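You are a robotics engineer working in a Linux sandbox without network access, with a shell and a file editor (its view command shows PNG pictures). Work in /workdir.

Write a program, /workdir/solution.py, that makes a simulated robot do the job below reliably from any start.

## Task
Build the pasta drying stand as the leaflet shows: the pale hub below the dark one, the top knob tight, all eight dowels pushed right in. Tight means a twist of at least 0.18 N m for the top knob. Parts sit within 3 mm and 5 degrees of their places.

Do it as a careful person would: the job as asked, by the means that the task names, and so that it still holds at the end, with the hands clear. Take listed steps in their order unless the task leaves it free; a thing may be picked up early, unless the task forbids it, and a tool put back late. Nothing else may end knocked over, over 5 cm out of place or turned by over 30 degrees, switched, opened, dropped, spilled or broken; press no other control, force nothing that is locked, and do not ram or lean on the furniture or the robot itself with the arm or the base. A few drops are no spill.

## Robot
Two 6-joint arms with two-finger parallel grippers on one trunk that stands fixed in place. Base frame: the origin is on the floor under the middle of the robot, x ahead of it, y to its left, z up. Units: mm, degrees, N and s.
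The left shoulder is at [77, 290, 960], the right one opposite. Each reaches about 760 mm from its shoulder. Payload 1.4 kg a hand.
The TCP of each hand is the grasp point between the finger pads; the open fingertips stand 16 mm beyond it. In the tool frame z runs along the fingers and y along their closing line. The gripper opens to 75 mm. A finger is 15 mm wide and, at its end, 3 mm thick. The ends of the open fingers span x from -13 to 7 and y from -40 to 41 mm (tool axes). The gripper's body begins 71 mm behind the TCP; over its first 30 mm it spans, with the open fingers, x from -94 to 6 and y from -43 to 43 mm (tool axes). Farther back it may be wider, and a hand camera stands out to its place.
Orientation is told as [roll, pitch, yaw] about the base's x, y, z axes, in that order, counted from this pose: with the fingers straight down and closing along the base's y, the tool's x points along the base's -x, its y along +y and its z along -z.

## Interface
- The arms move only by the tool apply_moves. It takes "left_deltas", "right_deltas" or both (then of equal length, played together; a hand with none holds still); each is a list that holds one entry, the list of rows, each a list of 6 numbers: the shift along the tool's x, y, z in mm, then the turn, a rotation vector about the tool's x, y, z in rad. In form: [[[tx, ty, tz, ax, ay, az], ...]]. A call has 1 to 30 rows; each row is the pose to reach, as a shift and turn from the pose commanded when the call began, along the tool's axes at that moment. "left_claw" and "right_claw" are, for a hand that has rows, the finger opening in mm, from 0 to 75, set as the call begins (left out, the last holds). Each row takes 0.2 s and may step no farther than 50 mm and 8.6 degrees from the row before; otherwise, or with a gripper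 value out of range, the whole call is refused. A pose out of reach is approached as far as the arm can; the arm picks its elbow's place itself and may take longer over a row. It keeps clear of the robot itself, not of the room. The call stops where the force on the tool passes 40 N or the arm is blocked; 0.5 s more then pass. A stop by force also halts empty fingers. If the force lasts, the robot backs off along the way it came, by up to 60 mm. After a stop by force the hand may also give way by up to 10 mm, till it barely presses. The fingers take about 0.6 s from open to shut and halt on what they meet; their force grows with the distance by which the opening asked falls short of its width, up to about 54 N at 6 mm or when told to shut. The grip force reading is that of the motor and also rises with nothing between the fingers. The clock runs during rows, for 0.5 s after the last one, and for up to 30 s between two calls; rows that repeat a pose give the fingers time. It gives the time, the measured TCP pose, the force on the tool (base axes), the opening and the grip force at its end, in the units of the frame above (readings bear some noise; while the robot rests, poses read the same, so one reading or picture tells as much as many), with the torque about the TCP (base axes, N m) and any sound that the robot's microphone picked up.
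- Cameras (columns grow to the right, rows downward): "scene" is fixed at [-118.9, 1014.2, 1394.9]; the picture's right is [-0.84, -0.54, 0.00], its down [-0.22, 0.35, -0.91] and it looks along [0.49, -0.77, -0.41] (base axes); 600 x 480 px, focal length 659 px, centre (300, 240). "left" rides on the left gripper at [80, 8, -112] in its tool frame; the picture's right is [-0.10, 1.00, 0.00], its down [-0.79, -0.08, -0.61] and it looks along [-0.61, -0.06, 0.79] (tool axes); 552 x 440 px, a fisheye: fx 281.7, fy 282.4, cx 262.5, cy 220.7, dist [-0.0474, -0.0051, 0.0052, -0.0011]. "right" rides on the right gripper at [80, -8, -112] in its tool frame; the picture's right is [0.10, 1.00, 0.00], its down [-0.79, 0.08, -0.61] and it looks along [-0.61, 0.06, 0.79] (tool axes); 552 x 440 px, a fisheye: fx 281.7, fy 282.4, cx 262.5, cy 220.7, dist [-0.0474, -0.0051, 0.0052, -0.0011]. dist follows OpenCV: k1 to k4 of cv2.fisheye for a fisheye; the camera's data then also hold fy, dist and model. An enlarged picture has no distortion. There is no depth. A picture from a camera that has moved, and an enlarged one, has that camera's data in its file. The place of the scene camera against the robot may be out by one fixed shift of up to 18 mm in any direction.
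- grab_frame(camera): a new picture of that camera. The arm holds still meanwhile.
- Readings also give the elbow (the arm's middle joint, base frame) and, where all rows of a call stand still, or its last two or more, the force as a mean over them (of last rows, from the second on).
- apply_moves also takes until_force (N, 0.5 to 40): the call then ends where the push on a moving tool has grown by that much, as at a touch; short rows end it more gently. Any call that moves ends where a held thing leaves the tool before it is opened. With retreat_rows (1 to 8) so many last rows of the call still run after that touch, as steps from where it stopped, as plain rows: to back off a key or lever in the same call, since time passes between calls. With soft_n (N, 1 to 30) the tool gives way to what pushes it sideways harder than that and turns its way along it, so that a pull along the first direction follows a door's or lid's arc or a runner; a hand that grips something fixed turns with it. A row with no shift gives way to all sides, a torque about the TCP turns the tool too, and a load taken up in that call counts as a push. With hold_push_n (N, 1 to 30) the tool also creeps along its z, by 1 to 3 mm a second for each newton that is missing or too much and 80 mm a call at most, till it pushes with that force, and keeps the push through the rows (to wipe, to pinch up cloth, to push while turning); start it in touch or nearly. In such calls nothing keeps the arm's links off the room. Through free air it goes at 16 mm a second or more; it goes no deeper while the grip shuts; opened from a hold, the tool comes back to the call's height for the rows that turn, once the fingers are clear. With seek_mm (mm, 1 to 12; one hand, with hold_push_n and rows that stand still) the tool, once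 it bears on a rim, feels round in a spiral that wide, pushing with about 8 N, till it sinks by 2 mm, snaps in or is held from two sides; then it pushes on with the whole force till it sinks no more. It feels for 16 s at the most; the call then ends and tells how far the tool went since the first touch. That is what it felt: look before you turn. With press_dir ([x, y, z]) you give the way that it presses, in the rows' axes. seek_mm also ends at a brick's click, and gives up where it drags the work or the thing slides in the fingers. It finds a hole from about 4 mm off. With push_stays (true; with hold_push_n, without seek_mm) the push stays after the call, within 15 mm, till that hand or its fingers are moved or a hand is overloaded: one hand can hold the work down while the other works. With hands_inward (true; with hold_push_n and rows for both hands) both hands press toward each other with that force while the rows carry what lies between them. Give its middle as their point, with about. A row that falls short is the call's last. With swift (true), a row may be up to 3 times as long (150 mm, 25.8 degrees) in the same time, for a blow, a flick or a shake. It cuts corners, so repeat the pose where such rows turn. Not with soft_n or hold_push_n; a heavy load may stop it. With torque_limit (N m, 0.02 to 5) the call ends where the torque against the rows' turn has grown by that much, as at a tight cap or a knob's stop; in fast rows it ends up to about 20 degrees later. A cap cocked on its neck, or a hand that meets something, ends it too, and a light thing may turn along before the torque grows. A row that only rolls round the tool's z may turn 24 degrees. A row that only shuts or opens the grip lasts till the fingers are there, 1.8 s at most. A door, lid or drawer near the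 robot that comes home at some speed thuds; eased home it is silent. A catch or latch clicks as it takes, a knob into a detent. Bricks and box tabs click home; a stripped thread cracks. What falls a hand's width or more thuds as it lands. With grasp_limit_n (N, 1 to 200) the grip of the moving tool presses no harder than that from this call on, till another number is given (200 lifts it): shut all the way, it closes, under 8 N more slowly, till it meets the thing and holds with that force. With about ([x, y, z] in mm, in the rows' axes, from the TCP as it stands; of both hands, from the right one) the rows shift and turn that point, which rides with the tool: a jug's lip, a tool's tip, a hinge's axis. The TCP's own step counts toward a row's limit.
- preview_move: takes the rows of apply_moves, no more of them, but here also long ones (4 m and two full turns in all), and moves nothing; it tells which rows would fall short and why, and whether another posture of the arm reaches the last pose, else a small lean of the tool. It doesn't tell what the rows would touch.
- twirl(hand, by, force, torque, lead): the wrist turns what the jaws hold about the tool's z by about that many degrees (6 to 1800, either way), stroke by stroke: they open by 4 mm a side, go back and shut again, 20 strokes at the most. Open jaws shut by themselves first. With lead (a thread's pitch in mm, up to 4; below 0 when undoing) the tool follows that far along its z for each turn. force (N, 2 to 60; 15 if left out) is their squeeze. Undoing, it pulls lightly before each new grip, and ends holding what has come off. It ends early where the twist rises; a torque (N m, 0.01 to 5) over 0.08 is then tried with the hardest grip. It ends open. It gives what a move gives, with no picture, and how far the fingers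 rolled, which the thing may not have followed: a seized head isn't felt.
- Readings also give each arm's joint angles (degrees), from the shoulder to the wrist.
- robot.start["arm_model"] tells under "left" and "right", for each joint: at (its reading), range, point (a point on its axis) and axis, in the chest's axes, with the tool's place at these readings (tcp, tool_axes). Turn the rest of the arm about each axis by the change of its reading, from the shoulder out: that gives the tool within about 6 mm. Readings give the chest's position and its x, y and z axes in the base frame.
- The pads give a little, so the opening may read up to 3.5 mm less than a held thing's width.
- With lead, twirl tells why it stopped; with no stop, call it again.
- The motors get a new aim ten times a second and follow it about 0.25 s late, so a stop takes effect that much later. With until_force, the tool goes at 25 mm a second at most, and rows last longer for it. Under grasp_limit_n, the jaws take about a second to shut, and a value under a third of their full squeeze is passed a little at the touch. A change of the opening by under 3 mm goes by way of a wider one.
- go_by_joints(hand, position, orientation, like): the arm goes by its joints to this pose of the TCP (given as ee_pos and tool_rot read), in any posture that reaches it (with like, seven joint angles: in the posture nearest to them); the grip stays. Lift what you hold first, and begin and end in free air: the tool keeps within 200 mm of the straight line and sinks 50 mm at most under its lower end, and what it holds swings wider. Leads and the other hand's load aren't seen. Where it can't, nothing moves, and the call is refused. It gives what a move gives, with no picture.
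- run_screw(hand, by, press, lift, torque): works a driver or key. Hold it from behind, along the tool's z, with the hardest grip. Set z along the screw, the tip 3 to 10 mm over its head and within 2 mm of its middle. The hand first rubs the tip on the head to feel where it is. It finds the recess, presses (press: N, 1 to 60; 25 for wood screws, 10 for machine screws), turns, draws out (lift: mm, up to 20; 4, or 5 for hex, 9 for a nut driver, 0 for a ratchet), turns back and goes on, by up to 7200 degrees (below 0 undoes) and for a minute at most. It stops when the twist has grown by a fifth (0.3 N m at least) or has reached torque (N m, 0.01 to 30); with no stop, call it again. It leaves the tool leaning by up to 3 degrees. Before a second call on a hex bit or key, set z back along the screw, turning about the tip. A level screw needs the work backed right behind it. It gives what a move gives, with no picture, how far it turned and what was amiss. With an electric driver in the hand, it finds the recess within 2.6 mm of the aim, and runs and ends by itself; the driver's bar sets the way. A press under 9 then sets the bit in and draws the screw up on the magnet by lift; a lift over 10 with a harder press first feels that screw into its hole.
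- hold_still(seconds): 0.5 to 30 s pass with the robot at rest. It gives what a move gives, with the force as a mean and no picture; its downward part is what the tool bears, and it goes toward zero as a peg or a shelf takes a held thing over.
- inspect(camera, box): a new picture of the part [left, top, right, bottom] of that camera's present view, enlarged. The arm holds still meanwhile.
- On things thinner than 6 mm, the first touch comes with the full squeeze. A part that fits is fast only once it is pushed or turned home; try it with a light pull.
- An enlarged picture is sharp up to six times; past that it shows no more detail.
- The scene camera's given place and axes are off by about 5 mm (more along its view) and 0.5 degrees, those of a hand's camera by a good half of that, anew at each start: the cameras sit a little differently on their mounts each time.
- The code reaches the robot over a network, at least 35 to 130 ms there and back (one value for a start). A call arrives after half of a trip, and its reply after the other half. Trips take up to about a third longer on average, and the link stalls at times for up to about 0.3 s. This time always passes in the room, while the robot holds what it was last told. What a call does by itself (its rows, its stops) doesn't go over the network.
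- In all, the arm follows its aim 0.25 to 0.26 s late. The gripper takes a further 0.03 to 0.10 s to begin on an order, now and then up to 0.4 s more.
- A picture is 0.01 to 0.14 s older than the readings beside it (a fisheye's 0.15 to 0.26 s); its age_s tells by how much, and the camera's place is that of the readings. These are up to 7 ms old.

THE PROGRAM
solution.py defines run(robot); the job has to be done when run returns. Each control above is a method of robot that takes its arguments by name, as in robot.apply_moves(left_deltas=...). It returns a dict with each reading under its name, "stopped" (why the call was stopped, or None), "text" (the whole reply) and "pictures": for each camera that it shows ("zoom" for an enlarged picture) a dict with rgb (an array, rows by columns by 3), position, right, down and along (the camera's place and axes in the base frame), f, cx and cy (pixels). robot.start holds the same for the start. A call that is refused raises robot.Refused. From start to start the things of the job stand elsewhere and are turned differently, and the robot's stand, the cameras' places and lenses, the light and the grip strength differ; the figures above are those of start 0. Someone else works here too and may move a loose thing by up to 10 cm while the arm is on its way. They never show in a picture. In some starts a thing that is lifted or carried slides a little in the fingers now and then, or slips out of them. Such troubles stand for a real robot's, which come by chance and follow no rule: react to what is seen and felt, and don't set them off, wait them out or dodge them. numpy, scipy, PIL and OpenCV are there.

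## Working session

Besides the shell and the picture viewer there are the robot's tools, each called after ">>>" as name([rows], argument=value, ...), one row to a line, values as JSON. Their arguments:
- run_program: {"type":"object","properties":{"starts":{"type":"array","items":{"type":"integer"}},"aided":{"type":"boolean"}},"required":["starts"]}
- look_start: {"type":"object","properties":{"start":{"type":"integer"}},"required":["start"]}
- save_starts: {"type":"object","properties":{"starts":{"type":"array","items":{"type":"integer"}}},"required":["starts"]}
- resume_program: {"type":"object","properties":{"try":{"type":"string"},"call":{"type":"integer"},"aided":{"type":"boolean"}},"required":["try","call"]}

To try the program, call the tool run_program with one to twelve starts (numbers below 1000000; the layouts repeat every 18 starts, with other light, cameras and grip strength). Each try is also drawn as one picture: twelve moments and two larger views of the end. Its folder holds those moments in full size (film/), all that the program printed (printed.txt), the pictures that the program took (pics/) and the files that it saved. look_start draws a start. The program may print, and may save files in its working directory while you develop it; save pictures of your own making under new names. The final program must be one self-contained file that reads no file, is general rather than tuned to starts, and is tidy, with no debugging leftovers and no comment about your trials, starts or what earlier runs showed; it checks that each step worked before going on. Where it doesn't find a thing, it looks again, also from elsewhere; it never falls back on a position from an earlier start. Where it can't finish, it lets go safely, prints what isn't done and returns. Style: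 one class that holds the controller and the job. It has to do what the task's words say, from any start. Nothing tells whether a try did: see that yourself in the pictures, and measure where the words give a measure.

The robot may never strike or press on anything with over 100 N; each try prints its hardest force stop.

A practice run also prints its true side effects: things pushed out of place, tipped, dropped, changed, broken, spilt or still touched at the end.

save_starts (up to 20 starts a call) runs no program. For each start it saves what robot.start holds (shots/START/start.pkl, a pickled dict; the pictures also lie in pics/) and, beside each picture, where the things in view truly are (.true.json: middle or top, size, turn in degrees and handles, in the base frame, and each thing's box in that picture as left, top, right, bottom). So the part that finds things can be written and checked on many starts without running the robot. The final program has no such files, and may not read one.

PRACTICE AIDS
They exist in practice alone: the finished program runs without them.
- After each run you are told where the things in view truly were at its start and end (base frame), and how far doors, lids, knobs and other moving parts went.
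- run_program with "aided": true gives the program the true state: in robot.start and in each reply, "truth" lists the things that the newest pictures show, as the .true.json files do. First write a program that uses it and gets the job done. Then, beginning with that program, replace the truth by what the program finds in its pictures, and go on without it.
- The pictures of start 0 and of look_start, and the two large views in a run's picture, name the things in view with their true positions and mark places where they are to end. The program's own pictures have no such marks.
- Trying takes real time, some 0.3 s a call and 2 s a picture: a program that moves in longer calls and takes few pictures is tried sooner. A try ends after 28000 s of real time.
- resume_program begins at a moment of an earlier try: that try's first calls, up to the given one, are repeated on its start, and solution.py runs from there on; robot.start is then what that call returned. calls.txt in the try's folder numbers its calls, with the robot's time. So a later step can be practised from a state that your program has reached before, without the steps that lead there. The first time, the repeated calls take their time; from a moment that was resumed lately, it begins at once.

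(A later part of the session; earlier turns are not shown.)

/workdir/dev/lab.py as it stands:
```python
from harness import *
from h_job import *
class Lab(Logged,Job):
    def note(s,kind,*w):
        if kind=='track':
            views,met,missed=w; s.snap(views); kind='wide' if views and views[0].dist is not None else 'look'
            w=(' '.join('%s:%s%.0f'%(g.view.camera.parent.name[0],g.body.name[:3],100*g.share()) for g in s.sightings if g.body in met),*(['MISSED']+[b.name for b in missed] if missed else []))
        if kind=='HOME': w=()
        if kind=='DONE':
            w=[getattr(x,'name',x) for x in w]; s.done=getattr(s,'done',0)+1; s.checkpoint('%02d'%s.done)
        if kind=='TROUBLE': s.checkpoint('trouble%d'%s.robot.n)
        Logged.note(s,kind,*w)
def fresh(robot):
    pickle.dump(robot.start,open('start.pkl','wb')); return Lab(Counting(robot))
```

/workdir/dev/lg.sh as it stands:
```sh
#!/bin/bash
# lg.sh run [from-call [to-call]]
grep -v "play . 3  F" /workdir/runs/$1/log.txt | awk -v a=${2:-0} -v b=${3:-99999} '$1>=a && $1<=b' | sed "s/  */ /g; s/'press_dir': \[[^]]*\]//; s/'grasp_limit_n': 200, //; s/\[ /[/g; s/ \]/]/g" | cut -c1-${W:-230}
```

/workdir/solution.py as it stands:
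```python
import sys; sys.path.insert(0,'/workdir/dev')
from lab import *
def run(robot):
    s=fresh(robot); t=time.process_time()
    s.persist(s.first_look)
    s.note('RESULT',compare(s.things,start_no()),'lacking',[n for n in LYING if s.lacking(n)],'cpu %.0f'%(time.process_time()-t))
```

```bash
cd /workdir; cat src/g_fit.py
```

```text
from f_plan import *


class Mating:
    """A held part on its way into its seat on a host.

    Places are told in the frame of the mouth, where the part enters: z leads out of it."""

    def __init__(self, arm, thing, host, seat, mouth, depth):
        self.arm, self.thing, self.host, self.seat, self.mouth, self.depth = arm, thing, host, seat, mouth, depth
        self.tip = inv(seat) @ shift(*(-depth * mouth[:3, 2])) @ mouth
        self.brace = None

    @property
    def frame(self):
        return self.host.world @ self.mouth

    @property
    def tip_in_hand(self):
        return self.thing.local @ self.tip

    def tools(self, states):
        """Tool poses that put the part's tip at states: shifts in mm and turns in degrees."""
        return self.frame @ untwist(states * spread(1, 1)) @ inv(self.tip_in_hand)

    def state(self):
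        return twist(inv(self.frame) @ self.thing.world @ self.tip) / spread(1, 1)

    def surroundings(self, radius, heights):
        radius *= 1.5 if self.thing.name == "cross" else 1.0
        return carry(self.frame, np.vstack([np.c_[polygon(radius, 4), np.full(4, z)] for z in heights]))


def placed(side=(0, 0), height=0.0, lean=(0, 0), turn=0.0):
    """The state of a part that leans by some degrees toward x and y."""
    return np.array([*side, height, -lean[1], lean[0], turn], float)


# The drags by which a part finds its seat: the height at which it rests, how far short of the seat it starts, the way
# it is dragged and how it leans. The side that hangs low dips into the opening and stops the drag at the right place.
DRAGS = {
    "cross": [(0, (6, 7), (1, 0), (3, 0)), (-15, (0, 7), (0, 1), (0, -2.5))],
    "post": [(0, (3.5, 3.5), (1, 1), (5.5, 5.5))],
    "rod": [(0, (1.6, 1.6), (0.7, 0.7), (8, 8))],
    **dict.fromkeys(("pale", "spacer", "dark", "disc"), [(0, (2.8, 2.8), (1, 1), (-5.5, -5.5))]),
}
WOBBLE = 20.0  # how far the loose post's top may go along with what is dragged over it
REST, PUSH = 0 * UP, -2.5 * UP


class Fitter(Planner):

    # ------------------------------------------------------------ taking and leaving things

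    def survey(self, names, near=None, least=0):
        """Looks from one place after another until the named parts are known."""
        places = [(arm, arm.outlook(*outlook)) for outlook in OUTLOOKS for arm in self.arms if not arm.gripping]
        if near is not None:
            places.sort(key=lambda place: np.hypot(*(forward(place[0].name, place[1])[:2, 3] + [40, 0] - near[:2])))
        for count, (arm, q) in enumerate(places):
            if count >= least and not any(map(self.lacking, names)):
                break
            if self.clearance(arm, q, 75, ignore=self.things) < 25 and not self.other(arm).gripping:
                self.park(self.other(arm))
            if self.clearance(arm, q, 75) > 20:
                self.travel(arm, q, 75)
                view = self.look_around(arm, names)
                if count < least:
                    self.chart(view)

    def find(self, name):
        if self.lacking(name):
            self.survey([name], self.last_seen.get(name))
        if self.lacking(name):
            raise Blocked(f"the {name} is not to be found")
        return self.one(name)

    @staticmethod
    def fills(arm, thing):
        """Whether the fingers stand as they would with a thing between them."""
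        return -4.5 < arm.width - WIDTHS[thing.name] < 10

    def examine(self, arm, thing):
        """Looks closely at a thing that lies under a hand, and finds out anew how it is turned if its holes are off."""
        if thing not in self.observe([arm], self.extent(thing), [thing], arm.fingers):
            self.belief.loosen(thing, spread(2, 3))
            if thing not in self.observe([arm], self.extent(thing), [thing], arm.fingers):
                self.forget(thing.chain()[-1])
                raise Blocked(f"the {thing.name} is not where it was")
        sighting = next(s for s in self.sightings if s.body is thing)
        if (sighting.kind == 2).sum() > 12 and sighting.share(2) < 0.55 and thing.parent is None:
            saved, results = self.belief.save(), []
            for turn in LYING[thing.name][4]:
                thing.local = thing.local @ rot("z", turn)
                self.belief.reset(thing, None, thing.local, spread(1, (0.5, 0.5, 8)))
                for seen in self.belief.fit([(sighting.view, thing)], self.blockers(), (3, 2, 1.3, 1)):
                    results.append((seen.share() + seen.share(2), self.belief.save()))
                self.belief.load(saved)
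            self.belief.load(max(results, key=lambda result: result[0], default=(0, saved))[1])
            self.note("turn checked", [round(r[0], 2) for r in results])

    def pick(self, arm, thing, grip):
        if not self.other(arm).gripping:
            self.park(self.other(arm))
        planned = thing.world
        self.travel(arm, arm.joints_for(shift(z=HOVER) @ planned @ grip), self.opening(thing))
        self.loosen_on_table(thing.chain()[-1], 2, 2)
        self.look_around(arm)
        if thing in self.things:
            self.examine(arm, thing)
        if thing not in self.things or np.greater(apart(planned @ grip, thing.world @ grip), (20, 12)).any():
            raise Blocked(f"the {thing.name} lies otherwise than it did")
        self.slide(arm, shift(z=8) @ thing.world @ grip)
        self.settle(arm, shift(z=8) @ thing.world @ grip, within=2.5, rounds=1)
        self.examine(arm, thing)
        self.settle(arm, thing.world @ grip, within=1.3)
        self.note("pick error", thing.name, twist(inv(thing.world @ grip) @ arm.world) / spread(1, 1))
        self.grip(arm, 0)
        if not self.fills(arm, thing):
            self.loosen_on_table(thing.chain()[-1], 8, 8)
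            raise Blocked(f"the {thing.name} is not between the fingers")
        for rails in [fixture for fixture in self.fixtures if fixture.parent is thing]:
            rails.local, rails.parent = rails.world, None
        self.belief.hang(thing, arm)
        arm.held = thing
        self.slide(arm, shift(z=HOVER) @ arm.world)
        self.check_hold(arm)
        self.note("held error", twist(inv(grip) @ inv(thing.local)) / spread(1, 1))

    def check_hold(self, arm):
        """Finds out how a thing sits in the hand."""
        thing = arm.held
        for doubt in (spread(1.5, 2), spread(5, 9)):
            if not self.fills(arm, thing):
                raise Blocked(f"the {thing.name} has slipped out")
            self.belief.loosen(thing, doubt, inv(thing.local))
            if thing in self.observe([arm], self.extent(thing), [thing], arm.fingers):
                return

    def let_go(self, arm, width):
        self.relax(arm)
        arm.held = None
        self.play(arm, [self.aims(arm, arm.joints)] * 2, width)

    def move(self, thing, places, liking=0.0):
        """Carries a thing to the best of some places on the table."""
        _, arm, grip, choice = self.setting_down(thing, places, liking)
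        if arm is None:
            raise Blocked(f"the {thing.name} cannot be moved")
        if arm.held is not thing:
            self.pick(arm, thing, grip)
            cost, _, _, better = self.setting_down(thing, places, liking)
            choice = better if np.isfinite(cost) else choice
        place = places[choice]
        self.travel(arm, arm.joints_for(shift(z=HOVER) @ place @ inv(thing.local)))
        self.check_hold(arm)
        self.look_around(arm)
        if self.room(thing.shape, place, [other for other in self.things if other is not thing]).min() < 4:
            raise Blocked(f"the place for the {thing.name} is taken")
        tools = shift(z=np.array([6, 3, 0, -2, -2, -2, -2])) @ place @ inv(thing.local)
        self.slide(arm, tools[0])
        self.settle(arm, tools[0], within=2.5, rounds=1)
        self.press(arm, tools, np.linspace(REST, PUSH, len(tools)), carry(thing.local, thing.shape.balls[:, :3].mean(0)), 0.9)
        self.let_go(arm, self.opening(thing) - 6)
        self.belief.reset(thing, None, place, np.zeros(6))
        self.loosen_on_table(thing, 4, 3)
        self.withdraw(arm)
        self.examine(arm, thing)

    def put_aside(self, thing):
        self.note("put aside", thing.name)
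        self.move(thing, *self.spare_places(thing))

    def make_room(self, name, place, *but):
        """Puts aside the loose parts that lie where a part is to go."""
        for _ in range(3):
            loose = self.loose_things("foot", *but)
            gaps = self.room(SHAPES[name], place, loose)
            if gaps.min() < 10:
                self.put_aside(loose[gaps.argmin()])

    # ------------------------------------------------------------ fitting one part into another

    def loosen_stand(self, doubt):
        foot, post = self.one("foot"), self.one("post")
        self.belief.loosen(foot, spread((3 * doubt, 3 * doubt, 0.1), (0.1, 0.1, 1.5 * doubt)))
        if post and post.parent is foot:
            self.belief.loosen(post, spread(0.1, (0.9, 0.9, 0.5)))

    def see(self, m, touched=True, arms=None):
        """Looks at a mating, with ever wider doubts until it is made out, and gives its state."""
        for doubt in (1.0 * touched, 3, 8):
            if m.arm.held and not self.fills(m.arm, m.thing):
                raise Blocked(f"the {m.thing.name} has slipped out")
            if doubt:
                self.belief.loosen(m.thing, doubt * spread(0.7, 1.2), inv(m.thing.local) if m.arm.held else m.tip)
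                self.loosen_stand(doubt)
            met = self.observe(arms or self.arms, m.surroundings(35, (-25, 50)), [m.thing, m.host], self.riders(self.one("foot")))
            self.note("SEEN", m.state(), self.belief.doubt(m.thing, m.host, m.tip).round(1), "foot", self.one("foot").world[:2, 3].round(1))
            if m.thing in met and self.belief.doubt(m.thing, m.host, m.tip)[:3].max() < 2:
                return m.state()
        raise Blocked(f"the {m.thing.name} cannot be made out")

    def present(self, m):
        """Brings a held part before its seat, and the other hand's camera to where it sees both."""
        helper = self.other(m.arm)
        if not helper.gripping:
            self.park(helper)
        self.travel(m.arm, m.arm.joints_for(m.tools(placed(height=32))))
        if not helper.gripping:
            points, seated = m.surroundings(22, (2, 12)), m.tools(placed(height=LET_GO_HEIGHT.get(m.thing.name, 0) - m.depth))
            lookouts = self.lookouts(helper, points, m.arm.camera.world[:3, 3] - points.mean(0), m.arm.joints_for(seated))
            for q in lookouts[self.tries:][:30:6]:
                if self.route(helper, q, 11) is not None:
                    self.travel(helper, q, 75)
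                    break
        self.see(m)

    def push(self, m, start, *stages, shake=0.9):
        """Leads a mating from a start (state, force) through stages (rows, state, force)."""
        keys = np.array([np.r_[state, force] for *_, state, force in (start, *stages)])
        times = np.cumsum([0] + [rows for rows, *_ in stages])
        rows = np.transpose([np.interp(np.arange(1, times[-1] + 1), times, key) for key in keys.T])
        forces, counter = rows[:, 6:] @ m.frame[:3, :3].T, None
        if m.brace is not None:
            share = (m.frame[2, 3] - TABLE) / (self.one("knob").world[2, 3] + 23 - TABLE)
            counter = self.aims(self.other(m.arm), np.tile(m.brace, (len(rows), 1)), -share * forces - 4 * UP)
        self.press(m.arm, m.tools(rows[:, :6]), forces, m.tip_in_hand[:3, 3], shake, counter)
        self.note("felt", m.state())
        return m.state()

    def drag(self, m, level, side, way, lean):
        """Sets the leaning part down beside its seat and drags it until it is caught, then rights it."""
        aim = placed(side, level - 1.5, lean)
        state = self.push(m, (placed(side, m.state()[2], lean), REST), (4, aim, REST), (3, aim, PUSH), (3, aim, PUSH))
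        sunk, play = min(state[2], level) - 2.5, WOBBLE if m.host.name == "post" else 0.0
        while state[2] > sunk and state[:2] @ way < (2 + play) * way @ way and (aim - state)[:2] @ unit(way) < 9:
            state = self.push(m, (aim, PUSH), (4, (aim := aim + placed(3 * way)), PUSH), (1, aim, PUSH))
        along = np.r_[0.8 * unit(way) * (state[2] > sunk), 0]
        upright, firm = placed(state[:2] * (not play or state[2] > sunk), state[2] - 2), along + 1.8 * PUSH
        state = self.push(m, (placed(state[:2], state[2], lean), PUSH + along), (8, upright, firm), (1, upright, firm))
        if state[2] > sunk - 2:
            twisted = [(rows, upright + placed(turn=turn), firm) for rows, turn in ((3, 2.5), (6, -2.5), (3, 0))]
            self.push(m, (upright, firm), *twisted)

    def drag_ways(self, m):
        """The ways to mirror a part's drags that the arm can follow, the easiest first."""
        ways = np.array([[1, 1], [1, -1], [-1, 1], [-1, -1]])
        states = np.array([[placed(-way * short, level, way * lean) for level, short, _, lean in DRAGS[m.thing.name]]
                           for way in ways])
        q = m.arm.joints_for(m.tools(states))
        room = np.minimum(leeway(q), 12).min(1)
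        q, ways, room = q[room > 2], ways[room > 2], room[room > 2]
        gap = self.clearance(m.arm, q, m.arm.width).min(1) if len(q) else 0
        return ways[np.argsort(-room - np.minimum(gap, 10), kind="stable")]

    def enter(self, m, mirror):
        """Lets a part find the mouth of its seat by drags, and tells whether it has."""
        for level, short, way, lean in DRAGS[m.thing.name]:
            side, way, lean = -mirror * short, mirror * way, mirror * lean
            if level:
                side = np.where(short, side, m.state()[:2])
            else:
                if m.host.name == "post":
                    self.slide(m.arm, m.tools(placed(height=19)))
                    self.settle(m.arm, m.tools(placed(height=18)), m.tip_in_hand, 1.5, 2)
                    self.see(m, False)
                    self.slide(m.arm, m.tools(placed(height=8)), 5)
                self.slide(m.arm, m.tools(placed(side, 7, lean)), 10)
                self.see(m, False)
                self.settle(m.arm, m.tools(placed(side, 4, lean)), m.tip_in_hand, 1.5, 2)
            self.drag(m, level, side, way, lean)
            if self.see(m)[2] > level - 3:
                return False
        return True

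    def aim(self, m):
        """Brings a part's tip straight before the mouth."""
        self.slide(m.arm, m.tools(placed(height=8)))
        self.see(m, False)
        for _ in range(3):
            self.settle(m.arm, m.tools(placed(height=4)), m.tip_in_hand, 0.9)
            if np.hypot(*self.see(m, False)[:2]) < 1.1:
                break

    def land(self, m, search):
        """Sets an aimed part's tip against the mouth, feeling round by `search` mm."""
        aim = placed(height=-1.5)
        circle = [(2, aim + placed(side), PUSH) for side in polygon(search, 6)] if search else []
        return self.push(m, (placed(height=m.state()[2]), REST), (3, aim, REST), (3, aim, PUSH), *circle, (3, aim, PUSH), shake=1.1)

    def push_home(self, m):
        """Leads an entered part all the way in, and tells whether it got there."""
        short = LET_GO_HEIGHT.get(m.thing.name, 0)
        end = placed(height=short - m.depth)
        for shake in (0.9, 1.5):
            if m.host.name == "post":
                yaw = np.degrees(np.arctan2(m.host.local[1, 0], m.host.local[0, 0]))
                self.belief.reset(m.host, m.host.parent, shift(z=15) @ rot("z", yaw), spread(0.2, 0.8))
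            height, near = m.state()[2], end + placed(height=3)
            for _ in range(4):
                if height > end[2] + 5:
                    height = self.push(m, (placed(height=height), PUSH), (int((height - end[2]) / 7) + 3, near, PUSH),
                                       (2, near, PUSH), shake=shake)[2]
            if not short:
                firm = (2 if m.brace is not None else 3) * PUSH
                self.push(m, (end, PUSH), (3, end, firm), (3, end, firm), (3, end, REST), shake=shake)
            if self.see(m)[2] < end[2] + (12 if short else 1 if m.brace is not None else 2.5):
                return True
        return False

    def back_out(self, m):
        """Draws a part out of its seat again."""
        state, clear = m.state(), 20 if m.host.name == "post" else 10
        out = placed(state[:2], clear)
        self.push(m, (state, REST), (int(abs(clear - state[2]) / 4) + 3, out, REST), (2, out, REST))

    def sits(self, m):
        """Whether a part that has been let go sits in its seat. It rides on its host from now on."""
        self.belief.reset(m.thing, m.host, m.seat, spread(1, 1))
        state = self.see(m)
        if max(np.hypot(*state[:2]), abs(state[2] + m.depth)) > 2.6 or np.hypot(*state[3:5]) > 4.5:
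            return False
        self.belief.tell(m.thing, m.host, m.seat, spread(0.4, 1.5))
        return True

    def leave(self, m):
        """Lets go of a part that is home, and pushes it in anew if it does not stay there."""
        grip = inv(m.thing.local)
        for _ in range(3):
            self.let_go(m.arm, self.opening(m.thing) - 6)
            self.belief.reset(m.thing, m.host, m.seat, spread(1, 1))
            self.withdraw(m.arm)
            if self.sits(m):
                return
            self.slide(m.arm, m.thing.world @ grip)
            self.settle(m.arm, m.thing.world @ grip, within=1.5)
            self.grip(m.arm, 0)
            self.belief.hang(m.thing, m.arm)
            m.arm.held = m.thing
            if not self.push_home(m):
                break
        raise Blocked(f"the {m.thing.name} does not stay in its seat")
```

```bash
cd /workdir; cat src/h_job.py; cat dev/util.py dev/smoke.py
```

```text
from g_fit import *

RUNNING_TWIST, FINAL_TWIST = 0.25, 0.45


class Job(Fitter):

    # ------------------------------------------------------------ the knob

    def reach_knob(self, arm, heading, tilt):
        """Puts the open fingers round the knob on the stand."""
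        tool = self.round_knob(arm, heading, tilt)
        if apart(arm.world, tool)[0] > 20:
            self.travel(arm, arm.joints_for(tool @ shift(z=-45)), 56)
            self.see_stand(arm)
            self.slide(arm, self.round_knob(arm, heading, tilt))
        else:
            headings = np.linspace(self.knob_heading(arm), heading, 20)
            self.follow(arm, np.vstack([arm.world[None], self.round_knob(arm, headings[1:], tilt)]), 40, claw=52)

    def knob_heading(self, arm):
        now, ahead = arm.world[:2, 2], self.round_knob(arm, 0, 45)[:2, 2]
        return np.degrees(np.arctan2(ahead[0] * now[1] - ahead[1] * now[0], ahead @ now))

    def pinch_knob(self, arm, force):
        self.grip(arm, 0, force)
        if not self.fills(arm, self.one("knob")):
            raise Blocked("the knob is not between the fingers")

    def stroke(self, arm, tilt, first, last, limit, pace=40):
        """Takes a new hold of the knob and turns it clockwise. Gives the degrees turned, and whether the twist ended it."""
        self.reach_knob(arm, first, tilt)
        self.pinch_knob(arm, 100 * limit + 5)
        start, stopped = self.knob_heading(arm), False
        try:
            self.follow(arm, self.round_knob(arm, np.linspace(first, last, 20), tilt), pace, torque_limit=limit)
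        except Blocked as reason:
            if not (stopped := "torque" in str(reason)):
                raise
        self.note("stroke", round(start - self.knob_heading(arm)), stopped, self.reply[arm.name + "_wrist_torque"])
        return start - self.knob_heading(arm), stopped

    def see_stand(self, arm, doubt=1.0):
        """Looks at the stand's top with one camera."""
        knob, stand = self.one("knob"), self.riders(self.one("foot"))
        for doubt in (doubt, 4, 10):
            self.loosen_stand(doubt)
            met = self.observe([arm], self.extent(knob, self.one("dark")), [knob], stand)
            self.note("stand", twist(self.one("foot").world)[[0, 1, 5]] / spread(1, 1)[[0, 1, 5]], "knob", knob.local[:3, 3])
            if len(met) > 1:
                return met
        raise Blocked("the stand cannot be made out")

    def knob_gap(self, arm):
        """How far the knob stands above the disc."""
        knob = self.one("knob")
        for _ in range(2):
            self.belief.loosen(knob, spread((0.1, 0.1, 1), 0.2))
            if knob in self.see_stand(arm):
                break
        return (inv(self.one("disc").world) @ knob.world)[2, 3] - 5

    def hold_foot(self, arm):
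        """Grips a bar of the foot, so that the stand does not turn with the knob."""
        bars, (tools, _) = [self.one("foot"), self.one("cross")], BAR_GRIPS
        tools = tools[np.abs(tools[:, 2, 1]) < 0.01]
        choices = np.vstack([bar.world @ tools for bar in bars])
        cost = self.rate(arm, choices[:, None] @ shift(z=np.array([0, -20, -45])), 68, bars, 6)
        if not np.isfinite(cost).any():
            raise Blocked("the foot cannot be held")
        bar, grip = bars[cost.argmin() // len(tools)], tools[cost.argmin() % len(tools)]
        self.travel(arm, arm.joints_for(bar.world @ grip @ shift(z=-45)), 68)
        self.look_around(arm)
        self.slide(arm, bar.world @ grip)
        self.settle(arm, bar.world @ grip, within=2, rounds=2)
        self.grip(arm, 0)
        if not self.fills(arm, bar):
            raise Blocked("the foot is not between the fingers")

    def start_thread(self, m):
        """Sets the knob on the stud and turns it until the thread has taken."""
        for search in (0, 1.5, 2.5):
            self.aim(m)
            self.land(m, search)
            for first in (0, -35):
                height = m.state()[2]
                self.follow(m.arm, m.tools(np.array([placed(height=height, turn=first - turn) for turn in range(0, 36, 5)])),
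                            30, PUSH)
            if self.see(m)[2] < -4.5:
                self.let_go(m.arm, 52)
                self.belief.hang(m.thing, m.host)
                return
            self.back_out(m)
            self.see(m)
        raise Blocked("the knob does not go onto the stud")

    def tighten(self):
        """Runs the knob down to the disc and turns it tight, while the other hand holds the foot."""
        knob = self.one("knob")
        arm = min(self.arms, key=lambda arm: apart(arm.root, knob.world)[0] * (apart(arm.world, knob.world)[0] > 60))
        holder = self.other(arm)
        self.hold_foot(holder)
        tilt, first, last = self.knob_stroke(arm)
        self.reach_knob(arm, first, tilt)
        gap, idle = self.knob_gap(arm), 0
        while idle < 3:
            for _ in range(6):
                turned, stopped = self.stroke(arm, tilt, first, last, RUNNING_TWIST + 0.05 * idle)
                knob.local = knob.local @ shift(z=-turned / 360)
                if stopped:
                    break
            self.reach_knob(arm, first, tilt)
            gap, before = self.knob_gap(arm), gap
            self.note("gap", gap)
            if stopped and gap < 0.7 and self.stroke(arm, tilt, first, first - 40, FINAL_TWIST, 10)[1]:
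                self.tight = True
                self.let_go(arm, 52)
                self.let_go(holder, 68)
                self.withdraw(holder)
                return
            idle = idle + 1 if gap > before - 0.2 else 0
        raise Blocked("the knob does not get tight")

    # ------------------------------------------------------------ the dowels

    def dowels_in(self, hub):
        return [dowel for dowel in self.named("dowel") if dowel.parent is hub]

    def face_hole(self, arm, hub, tool):
        """Turns the stand by its knob until an empty hole of a hub suits an arm that holds a dowel with a grip."""
        holder, foot, angles = self.other(arm), self.one("foot"), np.arange(0, 360, 15)
        for _ in range(7):
            costs = [self.dowel_seat(arm, hub, tool, -turn)[0] + 0.5 * (turn > 0) + turn / 400 for turn in angles]
            self.note("face", np.array(costs))
            if not np.isfinite(costs).any():
                break
            if not (turn := angles[np.argmin(costs)]):
                return
            self.park(arm)
            tilt, first, last = self.knob_stroke(holder)
            last = max(last, 0 - turn)
            turned, _ = self.stroke(holder, tilt, min(first, last + turn), last, FINAL_TWIST, 25)
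            foot.local = foot.local @ rot("z", -turned)
            self.reach_knob(holder, 8 * SIDE[holder.name], 36)
            self.see_stand(holder, 3)
        raise Blocked(f"no hole of the {hub.name} hub can be reached")

    def take_dowel(self, arm):
        if not any(dowel.parent is None for dowel in self.named("dowel")):
            self.survey(["dowel"], self.last_seen.get("dowel"))
        choices = [(cost[0] + apart(arm.root, dowel.world)[0] / 40, dowel, tools[0])
                   for dowel in self.named("dowel") if dowel.parent is None
                   for tools, cost in [self.picks(arm, dowel)] if len(tools)]
        if not choices:
            raise Blocked("no dowel can be reached")
        self.pick(arm, *min(choices, key=lambda choice: choice[0])[1:])

    def add_dowel(self, hub):
        arm, holder = self.feeder, self.other(self.feeder)
        if not arm.held:
            self.face_hole(arm, hub, GRIPS["dowel"][0][GRIPS["dowel"][1].argmin()])
            self.take_dowel(arm)
        if not np.isfinite(self.dowel_seat(arm, hub, inv(arm.held.local))[0]):
            self.face_hole(arm, hub, inv(arm.held.local))
        if not holder.gripping:
            self.reach_knob(holder, 8 * SIDE[holder.name], 36)
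            self.settle(holder, self.round_knob(holder, 8 * SIDE[holder.name], 36), within=1.5, rounds=2)
            self.pinch_knob(holder, 40)
        _, mouth, seat = self.dowel_seat(arm, hub, inv(arm.held.local))
        m = self.mating = Mating(arm, arm.held, hub, seat, mouth, HOLE_DEPTH)
        m.brace = holder.joints
        self.present(m)
        for search in (0, 1.5, 2.5):
            self.aim(m)
            height = self.land(m, search)[2]
            if self.push(m, (placed(height=height), PUSH), (4, deeper := placed(height=height - 5), PUSH), (3, deeper, PUSH))[2] < -6:
                if self.push_home(m):
                    self.note("HOME", m)
                    self.leave(m)
                    return self.relax(holder)
            self.back_out(m)
            self.see(m)
        raise Blocked("the dowel does not go in")

    # ------------------------------------------------------------ the steps of the leaflet

    def first_look(self):
        """Learns how the cameras sit on the hands, and where everything lies."""
        for arm in self.arms:
            self.travel(arm, arm.outlook(*OUTLOOKS[0]), 75)
            self.wide_view(arm)
            view = self.close_view(arm, self.extent(*arm.fingers)[:16])
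            self.belief.fit([(view, finger) for finger in arm.fingers], arm.parts, (5, 4, 3, 2, 1.3, 1))
        self.survey(list(LYING), least=8)
        self.finish_chart()

    def lay_foot(self):
        """Moves the drilled foot bar to where the stand is to be built."""
        for name in LYING.keys() - {"dowel"}:
            self.find(name)
        if self.site is None:
            self.site = self.choose_site()
        if np.greater(apart(self.one("foot").world, self.site), (8, 6)).any():
            self.make_room("foot", self.site)
            if not self.holder_of("foot") and self.setting_down(self.one("foot"), self.site[None])[0] > 5:
                self.put_aside(self.one("foot"))
            self.move(self.one("foot"), self.site[None])
        self.site = self.one("foot").world

    def holder_of(self, name):
        return next((arm for arm in self.arms if arm.held and arm.held.name == name), None)

    def fit(self, name):
        """Puts a part into its seat."""
        host, seats, mouth, depth = SEATS[name]
        if self.find(name).parent is self.find(host):
            return
        if name == "cross" and not self.holder_of(name):
            self.make_room(name, self.one(host).world @ seats[0], name)
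        cost, arm, grip, choice = self.fitting(name)
        self.note("plan", name, arm and arm.name, cost)
        if name != "rod" and cost > (4.5 if name == "cross" and not self.holder_of(name) else 99):
            self.put_aside(self.one(name))
            cost, arm, grip, choice = self.fitting(name)
        if arm is None:
            raise Blocked(f"the {name} cannot be taken to its seat")
        thing = self.one(name)
        if arm.held is not thing:
            self.pick(arm, thing, grip)
            cost, _, _, better = self.fitting(name)
            choice = better if np.isfinite(cost) else choice
        m = self.mating = Mating(arm, thing, self.one(host), seats[choice], mouth, depth)
        self.present(m)
        if name == "knob":
            return self.start_thread(m)
        for mirror in (list(self.drag_ways(m)) * 4)[self.tries % 2:][:3]:
            if self.enter(m, mirror) and self.push_home(m):
                return self.leave(m)
            self.back_out(m)
            self.see(m)
        raise Blocked(f"the {name} does not go in")

    def recover(self):
        """After trouble: frees what is still held from its seat, opens the other hands and takes them off the work."""
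        m, self.mating = self.mating, None
        at_seat = m and m.arm.held is m.thing and np.hypot(*m.state()[:2]) < 25 and m.state()[2] < 10
        for arm in sorted(self.arms, key=lambda arm: arm.held is None):
            thing = arm.held
            if thing and self.fills(arm, thing):
                if at_seat:
                    self.back_out(m)
                elif self.extent(thing)[:, 2].min() < TABLE + 30:
                    self.slide(arm, shift(z=HOVER) @ arm.world)
            elif thing:
                self.forget(thing)
                self.let_go(arm, self.opening(thing))
                self.withdraw(arm)
                if at_seat and m.thing.name != "knob":
                    self.things = self.things + [thing]
                    try:
                        if not self.sits(m):
                            self.forget(thing)
                    except Blocked:
                        self.forget(thing)
            elif arm.gripping or self.clearance(arm, arm.joints, arm.width) < 15:
                self.let_go(arm, min(arm.width + 18 * arm.gripping, 75))
                self.withdraw(arm)

    def persist(self, step, *arguments):
        """Does a step, and tries it again after trouble."""
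        for self.tries in range(7):
            try:
                if self.tries:
                    self.recover()
                step(*arguments)
                self.mating = None
                self.note("DONE", step.__name__, *arguments)
                return
            except (Blocked, self.robot.Refused) as trouble:
                self.setbacks += 1
                print(f"Trouble: {(reason := trouble)}")
                self.note("TROUBLE", trouble)
        raise GiveUp(reason)

    def build(self):
        self.persist(self.first_look)
        self.persist(self.lay_foot)
        for name in SEATS:
            self.persist(self.fit, name)
        self.persist(self.tighten)
        self.add_dowels()

    def add_dowels(self):
        rack = self.last_seen["dowel"]
        self.feeder = min(self.arms, key=lambda arm: np.linalg.norm(arm.root[:3, 3] - rack))
        for hub in map(self.one, HOLES):
            while len(self.dowels_in(hub)) < 4:
                self.persist(self.add_dowel, hub)

    def clear_hands(self):
        self.recover()
        for arm in self.arms:
            self.park(arm)
import sys,json,pickle,time
sys.path.insert(0,'/workdir/src')
from c_vision import *
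cv2.setNumThreads(1)
np.set_printoptions(precision=2,suppress=True,linewidth=200)
NAMES={'drilled foot bar':'foot','cross bar':'cross','post':'post','lifting rod':'rod','pale hub':'pale','dark hub':'dark','spacer':'spacer','cover disc':'disc','dowel':'dowel'}
def truth(s):
    T={}
    for c in ['scene','left','right']:
        for t in json.load(open(f'/workdir/shots/{s%18}/pics/000_{c}.true.json'))['things']:
            T[(t['name'],tuple(t['centre']))]=t
    B=[]
    for t in T.values():
        n=NAMES.get(t['name'])
        if n is None: continue
        m=shift(*t['centre'])@rot('z',t['yaw'])
        if n=='post': m=m@rot('z',90)@rot('y',90)@shift(z=-125.5)
        if n=='dowel': m=m@rot('z',90)@rot('y',90)
        B.append(Body(n,m))
        if n=='rod': B.append(Body('block',m@shift(z=-63)))
    return B
def draw(view,sightings,k=1):
    im=cv2.resize(np.ascontiguousarray(view.picture['rgb'][:,:,::-1]),None,fx=k,fy=k,interpolation=cv2.INTER_CUBIC)
    for s in sightings:
        if s.view is view:
            for p,g in zip(view.project(s.edges[0]),s.met()): cv2.circle(im,tuple((((p+.5)*k-.5)*16).astype(int)),10,(0,255,0) if g else (255,0,255),-1,cv2.LINE_AA,4)
    return im
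def compare(things,s):
    T=truth(s); out=[]
    for b in things:
        c=[t for t in T if t.name==b.name]
        if not c: continue
        t=min(c,key=lambda t:apart(t.world,b.world)[0])
        ax=2 if b.name in('post','dowel') else 0
        yaw=lambda m:np.degrees(np.arctan2(m[1,ax],m[0,ax]))
        sym=dict(foot=360,cross=180,post=360,dowel=180).get(b.name,90)
        out.append('%s(%.0f,%.0f|%.0f)'%(b.name[:3],*(b.world-t.world)[:2,3],(yaw(b.world)-yaw(t.world)+sym/2)%sym-sym/2))
    return ' '.join(out)
from blind import *
import lab,runpy,harness
k=int(sys.argv[1]); os.makedirs(f'/tmp/start{k}',exist_ok=True); os.chdir(f'/tmp/start{k}'); os.system('rm -f *')
R=Blind(k); old=lab.resume
def resume(robot,path):
    J,m=old(robot,path)
    for a in J.arms: R.T[a.name]=forward(a.name,a.command); R.r[a.name+'_gripper_width']=a.width
    return J,m
lab.resume=resume
runpy.run_path('/workdir/solution.py')['run'](R); os.system('tail -1 log.txt')
```

>>> run_program(starts=[0,1,5,14])

```text
start 0: the program ran to its end; ended at 67 s after 75 calls; force stops 0; side effects: none; picture: runs/032_start0/film.png
truly, at the start (base frame, mm): drilled foot bar middle [567.0, 143.0, 755.0], turned -180.0 degrees; cross bar middle [686.0, -41.0, 755.0], turned -83.0 degrees; post middle [538.0, -225.0, 753.0], turned -91.0 degrees; lifting rod middle [718.0, -283.0, 818.0], turned -176.0 degrees; pale hub middle [396.0, -293.0, 754.0], turned -86.0 degrees; dowel middle [426.0, 359.0, 757.0], turned 165.0 degrees; dowel middle [467.0, 349.0, 757.0], turned 165.0 degrees; dowel middle [508.0, 338.0, 757.0], turned 165.0 degrees; dowel middle [548.0, 328.0, 757.0], turned 165.0 degrees; dark hub middle [485.0, -339.0, 754.0], turned -63.0 degrees; dowel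 middle [589.0, 317.0, 757.0], turned 165.0 degrees; dowel middle [630.0, 306.0, 757.0], turned 165.0 degrees; dowel middle [670.0, 296.0, 757.0], turned 165.0 degrees; dowel middle [711.0, 285.0, 757.0], turned 165.0 degrees; spacer middle [537.0, -162.0, 760.0], turned 55.0 degrees; cover disc middle [495.0, -442.0, 745.0], turned 15.0 degrees
truly, at the end (base frame, mm): drilled foot bar middle [567.0, 143.0, 755.0], turned -180.0 degrees; cross bar middle [686.0, -41.0, 755.0], turned -83.0 degrees; post middle [538.0, -225.0, 753.0], turned -91.0 degrees; lifting rod middle [718.0, -283.0, 818.0], turned -176.0 degrees; pale hub middle [396.0, -293.0, 754.0], turned -86.0 degrees; dowel middle [426.0, 359.0, 757.0], turned 165.0 degrees; dowel middle [467.0, 349.0, 757.0], turned 165.0 degrees; dowel middle [508.0, 338.0, 757.0], turned 165.0 degrees; dowel middle [548.0, 328.0, 757.0], turned 165.0 degrees; dark hub middle [485.0, -339.0, 754.0], turned -63.0 degrees; dowel middle [589.0, 317.0, 757.0], turned 165.0 degrees; dowel middle [630.0, 306.0, 757.0], turned 165.0 degrees; dowel middle [670.0, 296.0, 757.0], turned 165.0 degrees; dowel middle [711.0, 285.0, 757.0], turned 165.0 degrees; spacer middle [537.0, -162.0, 760.0], turned 55.0 degrees; cover disc middle [495.0, -442.0, 745.0], turned 15.0 degrees

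start 1: the program ran to its end; ended at 132 s after 115 calls; force stops 0; side effects: none; picture: runs/032_start1/film.png
truly, at the start (base frame, mm): drilled foot bar middle [657.0, 210.0, 755.0], turned 7.0 degrees; cross bar middle [436.0, 95.0, 755.0], turned -71.0 degrees; post middle [498.0, -89.0, 753.0], turned -96.0 degrees; lifting rod middle [561.0, -275.0, 818.0], turned -165.0 degrees; pale hub middle [367.0, -268.0, 754.0], turned -178.0 degrees; dowel middle [349.0, 386.0, 757.0], turned -173.0 degrees; dowel middle [391.0, 392.0, 757.0], turned -173.0 degrees; dowel middle [432.0, 397.0, 757.0], turned -173.0 degrees; dowel middle [474.0, 402.0, 757.0], turned -173.0 degrees; dark hub middle [476.0, -239.0, 754.0], turned 100.0 degrees; dowel middle [516.0, 407.0, 757.0], turned -173.0 degrees; dowel middle [557.0, 412.0, 757.0], turned -173.0 degrees; dowel middle [599.0, 417.0, 757.0], turned -173.0 degrees; dowel middle [641.0, 423.0, 757.0], turned -173.0 degrees; spacer middle [400.0, -342.0, 760.0], turned -50.0 degrees; cover disc middle [601.0, -187.0, 745.0], turned 124.0 degrees
truly, at the end (base frame, mm): drilled foot bar middle [657.0, 210.0, 755.0], turned 7.0 degrees; cross bar middle [436.0, 95.0, 755.0], turned -71.0 degrees; post middle [498.0, -89.0, 753.0], turned -96.0 degrees; lifting rod middle [561.0, -275.0, 818.0], turned -165.0 degrees; pale hub middle [367.0, -268.0, 754.0], turned -178.0 degrees; dowel middle [349.0, 386.0, 757.0], turned -173.0 degrees; dowel middle [391.0, 392.0, 757.0], turned -173.0 degrees; dowel middle [432.0, 397.0, 757.0], turned -173.0 degrees; dowel middle [474.0, 402.0, 757.0], turned -173.0 degrees; dark hub middle [476.0, -239.0, 754.0], turned 100.0 degrees; dowel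 middle [516.0, 407.0, 757.0], turned -173.0 degrees; dowel middle [557.0, 412.0, 757.0], turned -173.0 degrees; dowel middle [599.0, 417.0, 757.0], turned -173.0 degrees; dowel middle [641.0, 423.0, 757.0], turned -173.0 degrees; spacer middle [400.0, -342.0, 760.0], turned -50.0 degrees; cover disc middle [601.0, -187.0, 745.0], turned 124.0 degrees

start 5: the program ran to its end; ended at 124 s after 113 calls; force stops 0; side effects: none; picture: runs/032_start5/film.png
truly, at the start (base frame, mm): drilled foot bar middle [428.0, -43.0, 755.0], turned -178.0 degrees; cross bar middle [359.0, 132.0, 755.0], turned -103.0 degrees; post middle [421.0, -124.0, 753.0], turned -92.0 degrees; lifting rod middle [451.0, -319.0, 818.0], turned -166.0 degrees; pale hub middle [296.0, -216.0, 754.0], turned -161.0 degrees; dowel middle [291.0, 411.0, 757.0], turned -169.0 degrees; dowel middle [332.0, 419.0, 757.0], turned -169.0 degrees; dowel middle [373.0, 427.0, 757.0], turned -169.0 degrees; dowel middle [414.0, 435.0, 757.0], turned -169.0 degrees; dark hub middle [444.0, -207.0, 754.0], turned -89.0 degrees; dowel middle [456.0, 443.0, 757.0], turned -169.0 degrees; dowel middle [497.0, 451.0, 757.0], turned -169.0 degrees; dowel middle [538.0, 459.0, 757.0], turned -169.0 degrees; dowel middle [579.0, 467.0, 757.0], turned -169.0 degrees; spacer middle [311.0, -306.0, 760.0], turned -117.0 degrees; cover disc middle [435.0, -425.0, 745.0], turned 147.0 degrees
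truly, at the end (base frame, mm): drilled foot bar middle [428.0, -43.0, 755.0], turned -178.0 degrees; cross bar middle [359.0, 132.0, 755.0], turned -103.0 degrees; post middle [421.0, -124.0, 753.0], turned -92.0 degrees; lifting rod middle [451.0, -319.0, 818.0], turned -166.0 degrees; pale hub middle [296.0, -216.0, 754.0], turned -161.0 degrees; dowel middle [291.0, 411.0, 757.0], turned -169.0 degrees; dowel middle [332.0, 419.0, 757.0], turned -169.0 degrees; dowel middle [373.0, 427.0, 757.0], turned -169.0 degrees; dowel middle [414.0, 435.0, 757.0], turned -169.0 degrees; dark hub middle [444.0, -207.0, 754.0], turned -89.0 degrees; dowel middle [456.0, 443.0, 757.0], turned -169.0 degrees; dowel middle [497.0, 451.0, 757.0], turned -169.0 degrees; dowel middle [538.0, 459.0, 757.0], turned -169.0 degrees; dowel middle [579.0, 467.0, 757.0], turned -169.0 degrees; spacer middle [311.0, -306.0, 760.0], turned -117.0 degrees; cover disc middle [435.0, -425.0, 745.0], turned 147.0 degrees

start 14: the program ran to its end; ended at 140 s after 129 calls; force stops 0; side effects: none; picture: runs/032_start14/film.png
truly, at the start (base frame, mm): drilled foot bar middle [493.0, -77.0, 755.0], turned 71.0 degrees; cross bar middle [455.0, 130.0, 755.0], turned 7.0 degrees; post middle [532.0, -260.0, 753.0], turned -86.0 degrees; lifting rod middle [586.0, -332.0, 818.0], turned 164.0 degrees; pale hub middle [332.0, -381.0, 754.0], turned -58.0 degrees; dowel middle [342.0, 305.0, 757.0], turned 176.0 degrees; dowel middle [384.0, 302.0, 757.0], turned 176.0 degrees; dowel middle [426.0, 299.0, 757.0], turned 176.0 degrees; dowel middle [468.0, 296.0, 757.0], turned 176.0 degrees; dark hub middle [433.0, -390.0, 754.0], turned -107.0 degrees;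 dowel middle [510.0, 293.0, 757.0], turned 176.0 degrees; dowel middle [552.0, 290.0, 757.0], turned 176.0 degrees; dowel middle [594.0, 287.0, 757.0], turned 176.0 degrees; dowel middle [636.0, 284.0, 757.0], turned 176.0 degrees; spacer middle [488.0, -520.0, 760.0], turned -27.0 degrees; cover disc middle [353.0, -177.0, 745.0], turned 44.0 degrees
truly, at the end (base frame, mm): drilled foot bar middle [493.0, -77.0, 755.0], turned 71.0 degrees; cross bar middle [455.0, 130.0, 755.0], turned 7.0 degrees; post middle [532.0, -260.0, 753.0], turned -86.0 degrees; lifting rod middle [586.0, -332.0, 818.0], turned 164.0 degrees; pale hub middle [332.0, -381.0, 754.0], turned -58.0 degrees; dowel middle [342.0, 305.0, 757.0], turned 176.0 degrees; dowel middle [384.0, 302.0, 757.0], turned 176.0 degrees; dowel middle [426.0, 299.0, 757.0], turned 176.0 degrees; dowel middle [468.0, 296.0, 757.0], turned 176.0 degrees; dark hub middle [433.0, -390.0, 754.0], turned -107.0 degrees; dowel middle [510.0, 293.0, 757.0], turned 176.0 degrees; dowel middle [552.0, 290.0, 757.0], turned 176.0 degrees; dowel middle [594.0, 287.0, 757.0], turned 176.0 degrees; dowel middle [636.0, 284.0, 757.0], turned 176.0 degrees; spacer middle [488.0, -520.0, 760.0], turned -27.0 degrees; cover disc middle [353.0, -177.0, 745.0], turned 44.0 degrees
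```

```bash
cd /workdir; for s in 0 1 5 14; do echo == $s; tail -1 runs/032_start$s/log.txt; done; W=200 dev/lg.sh 032_start1
```

```text
== 0
75 66.7 RESULT spa(-1,-2|0) dis(-1,-1|0) foo(0,-1|0) pal(-1,-1|-1) dow(1,0|0) dow(1,0|0) dow(1,1|0) dar(-2,-1|-1) cro(-0,-2|0) pos(-2,-2|0) dow(2,-1|0) dow(1,-0|0) dow(1,-0|0) blo(-1,-1|0) rod(-1,-2|0) dow(2,-1|0) dow(-3,-265|22) lacking [] cpu 15
== 1
115 132.3 RESULT dow(1,1|-0) dow(1,2|-0) spa(1,-0|-0) dar(1,-0|-0) pos(2,1|-0) pal(2,-0|-0) cro(2,0|0) dis(2,-1|-0) blo(2,-0|-0) rod(2,-1|-0) dow(3,2|-0) dow(3,2|-0) dow(2,2|-0) foo(2,1|-0) dow(3,1|-0) dow(2,2|-0) lacking ['dowel'] cpu 19
== 5
113 123.4 RESULT cro(-1,-0|-0) spa(-2,-0|-1) dar(-1,-1|0) pos(-1,-2|0) foo(-2,-0|0) pal(-2,-0|0) dis(-2,-1|-1) blo(-2,-0|-1) rod(-2,-0|-1) dow(0,2|-0) dow(-1,1|-0) dow(-0,1|-0) dow(-1,2|-0) dow(1,1|-0) dow(2,1|-0) dow(-2,2|-0) lacking ['dowel'] cpu 17
== 14
129 139.4 RESULT dis(-1,-1|0) foo(0,-1|-0) pal(0,-1|-0) dar(-0,-1|-0) cro(1,-1|-0) spa(-0,-2|-2) blo(-0,-1|-0) rod(-0,-1|-0) pos(1,-2|0) dow(1,0|-0) dow(1,0|-0) dow(1,1|-0) dow(0,1|-0) dow(0,1|-0) dow(0,1|-0) dow(1,0|-0) lacking ['dowel'] cpu 23
2 3.1 play l 8 {'left_claw': 75.0} F [1. -1. -0.] w 75.1 at [289.2 381.1 998.6] 
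7 6.8 play r 4 {'right_claw': 75.0} F [2. -2. 1.] w 75.0 at [293.9 -386.4 1000.1] 
11 9.1 play l 1 {'left_claw': 75.0} F [2. -1. 0.] w 75.1 at [289.1 381.2 998.5] 
13 10.2 wide 
14 10.2 identify post [653. 443.] post False [0.26]
15 10.2 identify foot [541. -18.] foot False [0.44 0.36 0.2]
16 10.2 identify cross [535. 0.] cross False [0.35 0.35 0.25]
17 10.2 identify dowel [403. 429.] dowel True [0.98]
18 10.2 identify dowel [355. 414.] dowel True [0.98]
19 13.7 play r 1 {'right_claw': 75.0} F [1. -2. 1.] w 75.0 at [293.6 -386. 999.9] 
21 14.8 wide 
22 14.8 identify knob [412. -417.] knob True [0.93]
23 14.8 identify spacer [397. -330.] spacer True [1.49 1.49 1.48]
24 14.8 identify disc [709. 42.] disc False [0.32 0.31 0.31]
25 14.8 identify dark [460. -225.] dark True [1.31 1.31 1.3]
26 14.8 identify post [341. -69.] post True [0.94]
29 14.8 identify pale [355. -261.] pale True [1.45 1.44 1.01]
30 20.3 play l 9 {'left_claw': 75.0} F [-1. 1. -1.] w 75.1 at [300.6 154.9 1001.8] 
32 21.4 wide l:dow96 l:dow97 l:spa77 l:pos89 l:pal92 MISSED knob dark
32 21.4 question knob [400.16 -427.09] bare False found False
32 21.4 question dark [476.82 -238.33] bare False found False
33 21.4 identify foot [442. 93.] cross True [1.49 0.88 0.86]
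34 25.2 play r 9 {'right_claw': 75.0} F [-2. -1. -2.] w 75.0 at [300.7 -154.5 998.6] 
36 26.3 wide r:kno98 r:spa100 r:dar92 r:pos85 r:pal90 r:cro91
37 26.3 identify disc [604. -186.] disc True [1.5 1.47 1.47]
38 29.3 play l 6 {'left_claw': 75.0} F [-4. 2. -2.] w 75.1 at [417.1 158.4 1047.2] 
40 30.4 wide l:kno87 l:spa97 l:dar97 l:pos94 l:pal79 l:cro98 l:dis75
41 30.4 identify block [562. -276.] block True [1.42]
42 30.4 identify dowel [598. 420.] dowel True [0.98]
43 30.4 identify dowel [556. 417.] dowel True [0.98]
44 30.4 identify dowel [517. 411.] dowel True [1.]
45 30.4 identify dowel [721. 234.] dowel False [0.47]
46 34.4 play r 6 {'right_claw': 75.0} F [-5. -2. -4.] w 75.0 at [416. -149.3 1050.3] 
48 35.5 wide r:kno93 r:spa92 r:dar99 r:pos79 r:pal100 r:cro93 r:dis74 r:blo94 r:rod87
49 35.5 identify foot [661. 219.] foot True [1.49 1.23 1.]
50 38.9 play l 9 {'left_claw': 75.0} F [-1. -1. -1.] w 75.1 at [418.5 372.5 1043.8] 
52 40.0 wide l:dow70 l:dow75 l:pos77 l:cro95 l:dow85 l:dow96 l:dow96 l:foo94
53 40.0 identify dowel [643. 429.] dowel False [0.85]
54 43.3 play r 9 {'right_claw': 75.0} F [0. 0. -0.] w 75.0 at [424.6 -378.3 1045.3] 
56 44.4 wide r:kno100 r:spa90 r:dar99 r:pos94 r:pal100 r:cro89 r:dis85 r:blo98 r:rod77 r:foo97
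57 48.0 play l 12 {'left_claw': 75.0} F [-4. 4. -4.] w 75.1 at [405.4 43.7 1031.2] 
59 49.1 wide l:kno92 l:spa84 l:dar99 l:pos94 l:pal86 l:cro99 l:dis79 l:blo88 l:rod82 l:foo99
60 53.1 play l 13 F [3. 0. 1.] w 75.1 at [272.6 374.2 990.8] 
61 56.2 play r 12 {'right_claw': 75.0} F [0. 1. 1.] w 75.0 at [397.9 -35.8 1030.5] 
63 57.4 wide r:dar100 r:pos98 r:cro99 r:dis79 r:blo95 r:rod91 r:foo98
64 60.4 play l 9 {'left_claw': 75.0} F [-3. 1. -2.] w 75.1 at [496.6 265.4 995.9] 
66 61.5 wide l:dar84 l:pos90 l:cro100 l:dis75 l:blo90 l:rod82 l:dow91 l:dow99 l:dow98 l:foo89
67 61.5 identify dowel [646. 423.] dowel True [0.92]
68 65.0 play r 9 {'right_claw': 75.0} F [6. 1. 2.] w 75.0 at [499.3 -256.7 995.3] 
70 66.4 wide r:dar100 r:pos92 r:cro92 r:dis85 r:blo75 r:rod73 r:foo94
71 69.5 play l 10 {'left_claw': 75.0} F [2. 1. 1.] w 75.1 at [335.5 493.3 999.5] 
73 70.6 wide l:dow91 l:dow95 l:dow58 l:dow77 l:dow73 l:foo94 MISSED cross
73 70.6 question cross [438.32 95.13] bare False found False
74 70.6 identify dowel [436. 396.] dowel True [0.96]
75 70.6 identify dowel [481. 402.] dowel False [0.97]
76 74.5 play r 10 {'right_claw': 75.0} F [3. -2. 1.] w 75.0 at [336. -495.7 996.7] 
78 75.7 wide r:kno94 r:spa100 r:dar100 r:pos80 r:pal97 r:dis82 r:blo77 r:rod93
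79 78.8 play l 10 {'left_claw': 75.0} F [1. 0. 0.] w 75.1 at [235.4 260.9 1003.6] 
81 79.9 wide l:dow92 l:dow99 l:pal96 l:cro93 l:foo88 l:dow95
82 83.1 play r 10 {'right_claw': 75.0} F [3. 0. 1.] w 75.0 at [234.7 -261. 997.3] 
84 84.2 wide r:kno93 r:spa95 r:dar99 r:pos83 r:pal99 r:cro99 r:dis74 r:blo91 r:rod86 r:foo99
85 87.7 play l 11 {'left_claw': 75.0} F [-4. -2. -3.] w 75.1 at [476.6 461.7 976.6] 
87 88.8 wide l:dow74 l:dow89 l:dow94 l:foo94 l:dow78 l:dow57
88 88.8 identify dowel [478. 402.] dowel False [0.96]
89 92.2 play r 11 {'right_claw': 75.0} F [1. 0. 1.] w 75.0 at [479. -461.3 979.3] 
91 93.3 wide r:dis87 r:blo80 r:rod87
92 96.8 play l 13 {'left_claw': 75.0} F [-3. 2. -2.] w 75.1 at [501. 93.9 993.3] 
94 97.9 wide l:kno76 l:spa96 l:dar99 l:pos94 l:pal85 l:cro100 l:dis81 l:blo91 l:rod82 l:foo100
95 101.8 play l 13 F [0. -0. -1.] w 75.1 at [275.6 374.5 991.8] 
96 105.0 play r 13 {'right_claw': 75.0} F [-4. -4. -3.] w 75.0 at [500.5 -86.1 1000.7] 
98 106.1 wide r:pos71 r:cro95 r:dis85 r:blo98 r:rod86 r:foo98
99 106.1 identify dowel [607. 171.] dowel False [0.59]
100 110.0 play r 13 F [1. 0. -0.] w 75.0 at [275.2 -377.7 989.2] 
101 113.2 play l 13 {'left_claw': 75.0} F [-3. 6. -3.] w 75.1 at [340.7 3.5 1002.6] 
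103 114.4 wide l:spa83 l:dar92 l:pos81 l:pal69 l:cro100 l:dis73 l:blo98 l:rod67 l:foo70
104 118.4 play l 14 F [4. -0. 1.] w 75.1 at [272.2 374.8 990.] 
105 121.7 play r 13 {'right_claw': 75.0} F [-3. -3. -2.] w 75.0 at [333.8 2.5 1002.2] 
107 122.8 wide r:dar95 r:pos94 r:cro98 r:dis83 r:blo87 r:rod89 r:foo97 MISSED pale
107 122.8 question pale [368.99 -268.36] bare False found False
108 125.7 play l 7 {'left_claw': 75.0} F [-3. 1. -2.] w 75.1 at [380.9 282.2 1021.] 
110 126.8 wide l:dow95 l:dow93 l:dar96 l:pos93 l:pal83 l:cro92 l:dis70 l:blo84 l:rod49 l:dow94 l:dow92 l:foo87 l:dow97 MISSED dowel
111 126.8 identify dowel [478. 405.] dowel False [0.96]
111 126.8 question dowel [602.15 419.09] bare False found False
112 126.8 identify dowel [478. 405.] dowel False [0.96]
113 131.2 play r 10 {'right_claw': 75.0} F [5. 1. 3.] w 75.0 at [382. -279.6 1019.4] 
115 132.3 wide r:kno84 r:spa92 r:dar98 r:pos93 r:pal85 r:cro96 r:dis83 r:blo75 r:rod87 r:foo89
115 132.3 CHECKPOINT 01
115 132.3 DONE first_look
115 132.3 RESULT dow(1,1|-0) dow(1,2|-0) spa(1,-0|-0) dar(1,-0|-0) pos(2,1|-0) pal(2,-0|-0) cro(2,0|0) dis(2,-1|-0) blo(2,-0|-0) rod(2,-1|-0) dow(3,2|-0) dow(3,2|-0) dow(2,2|-0) foo(2,1|-0) dow(3,1|-0
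```

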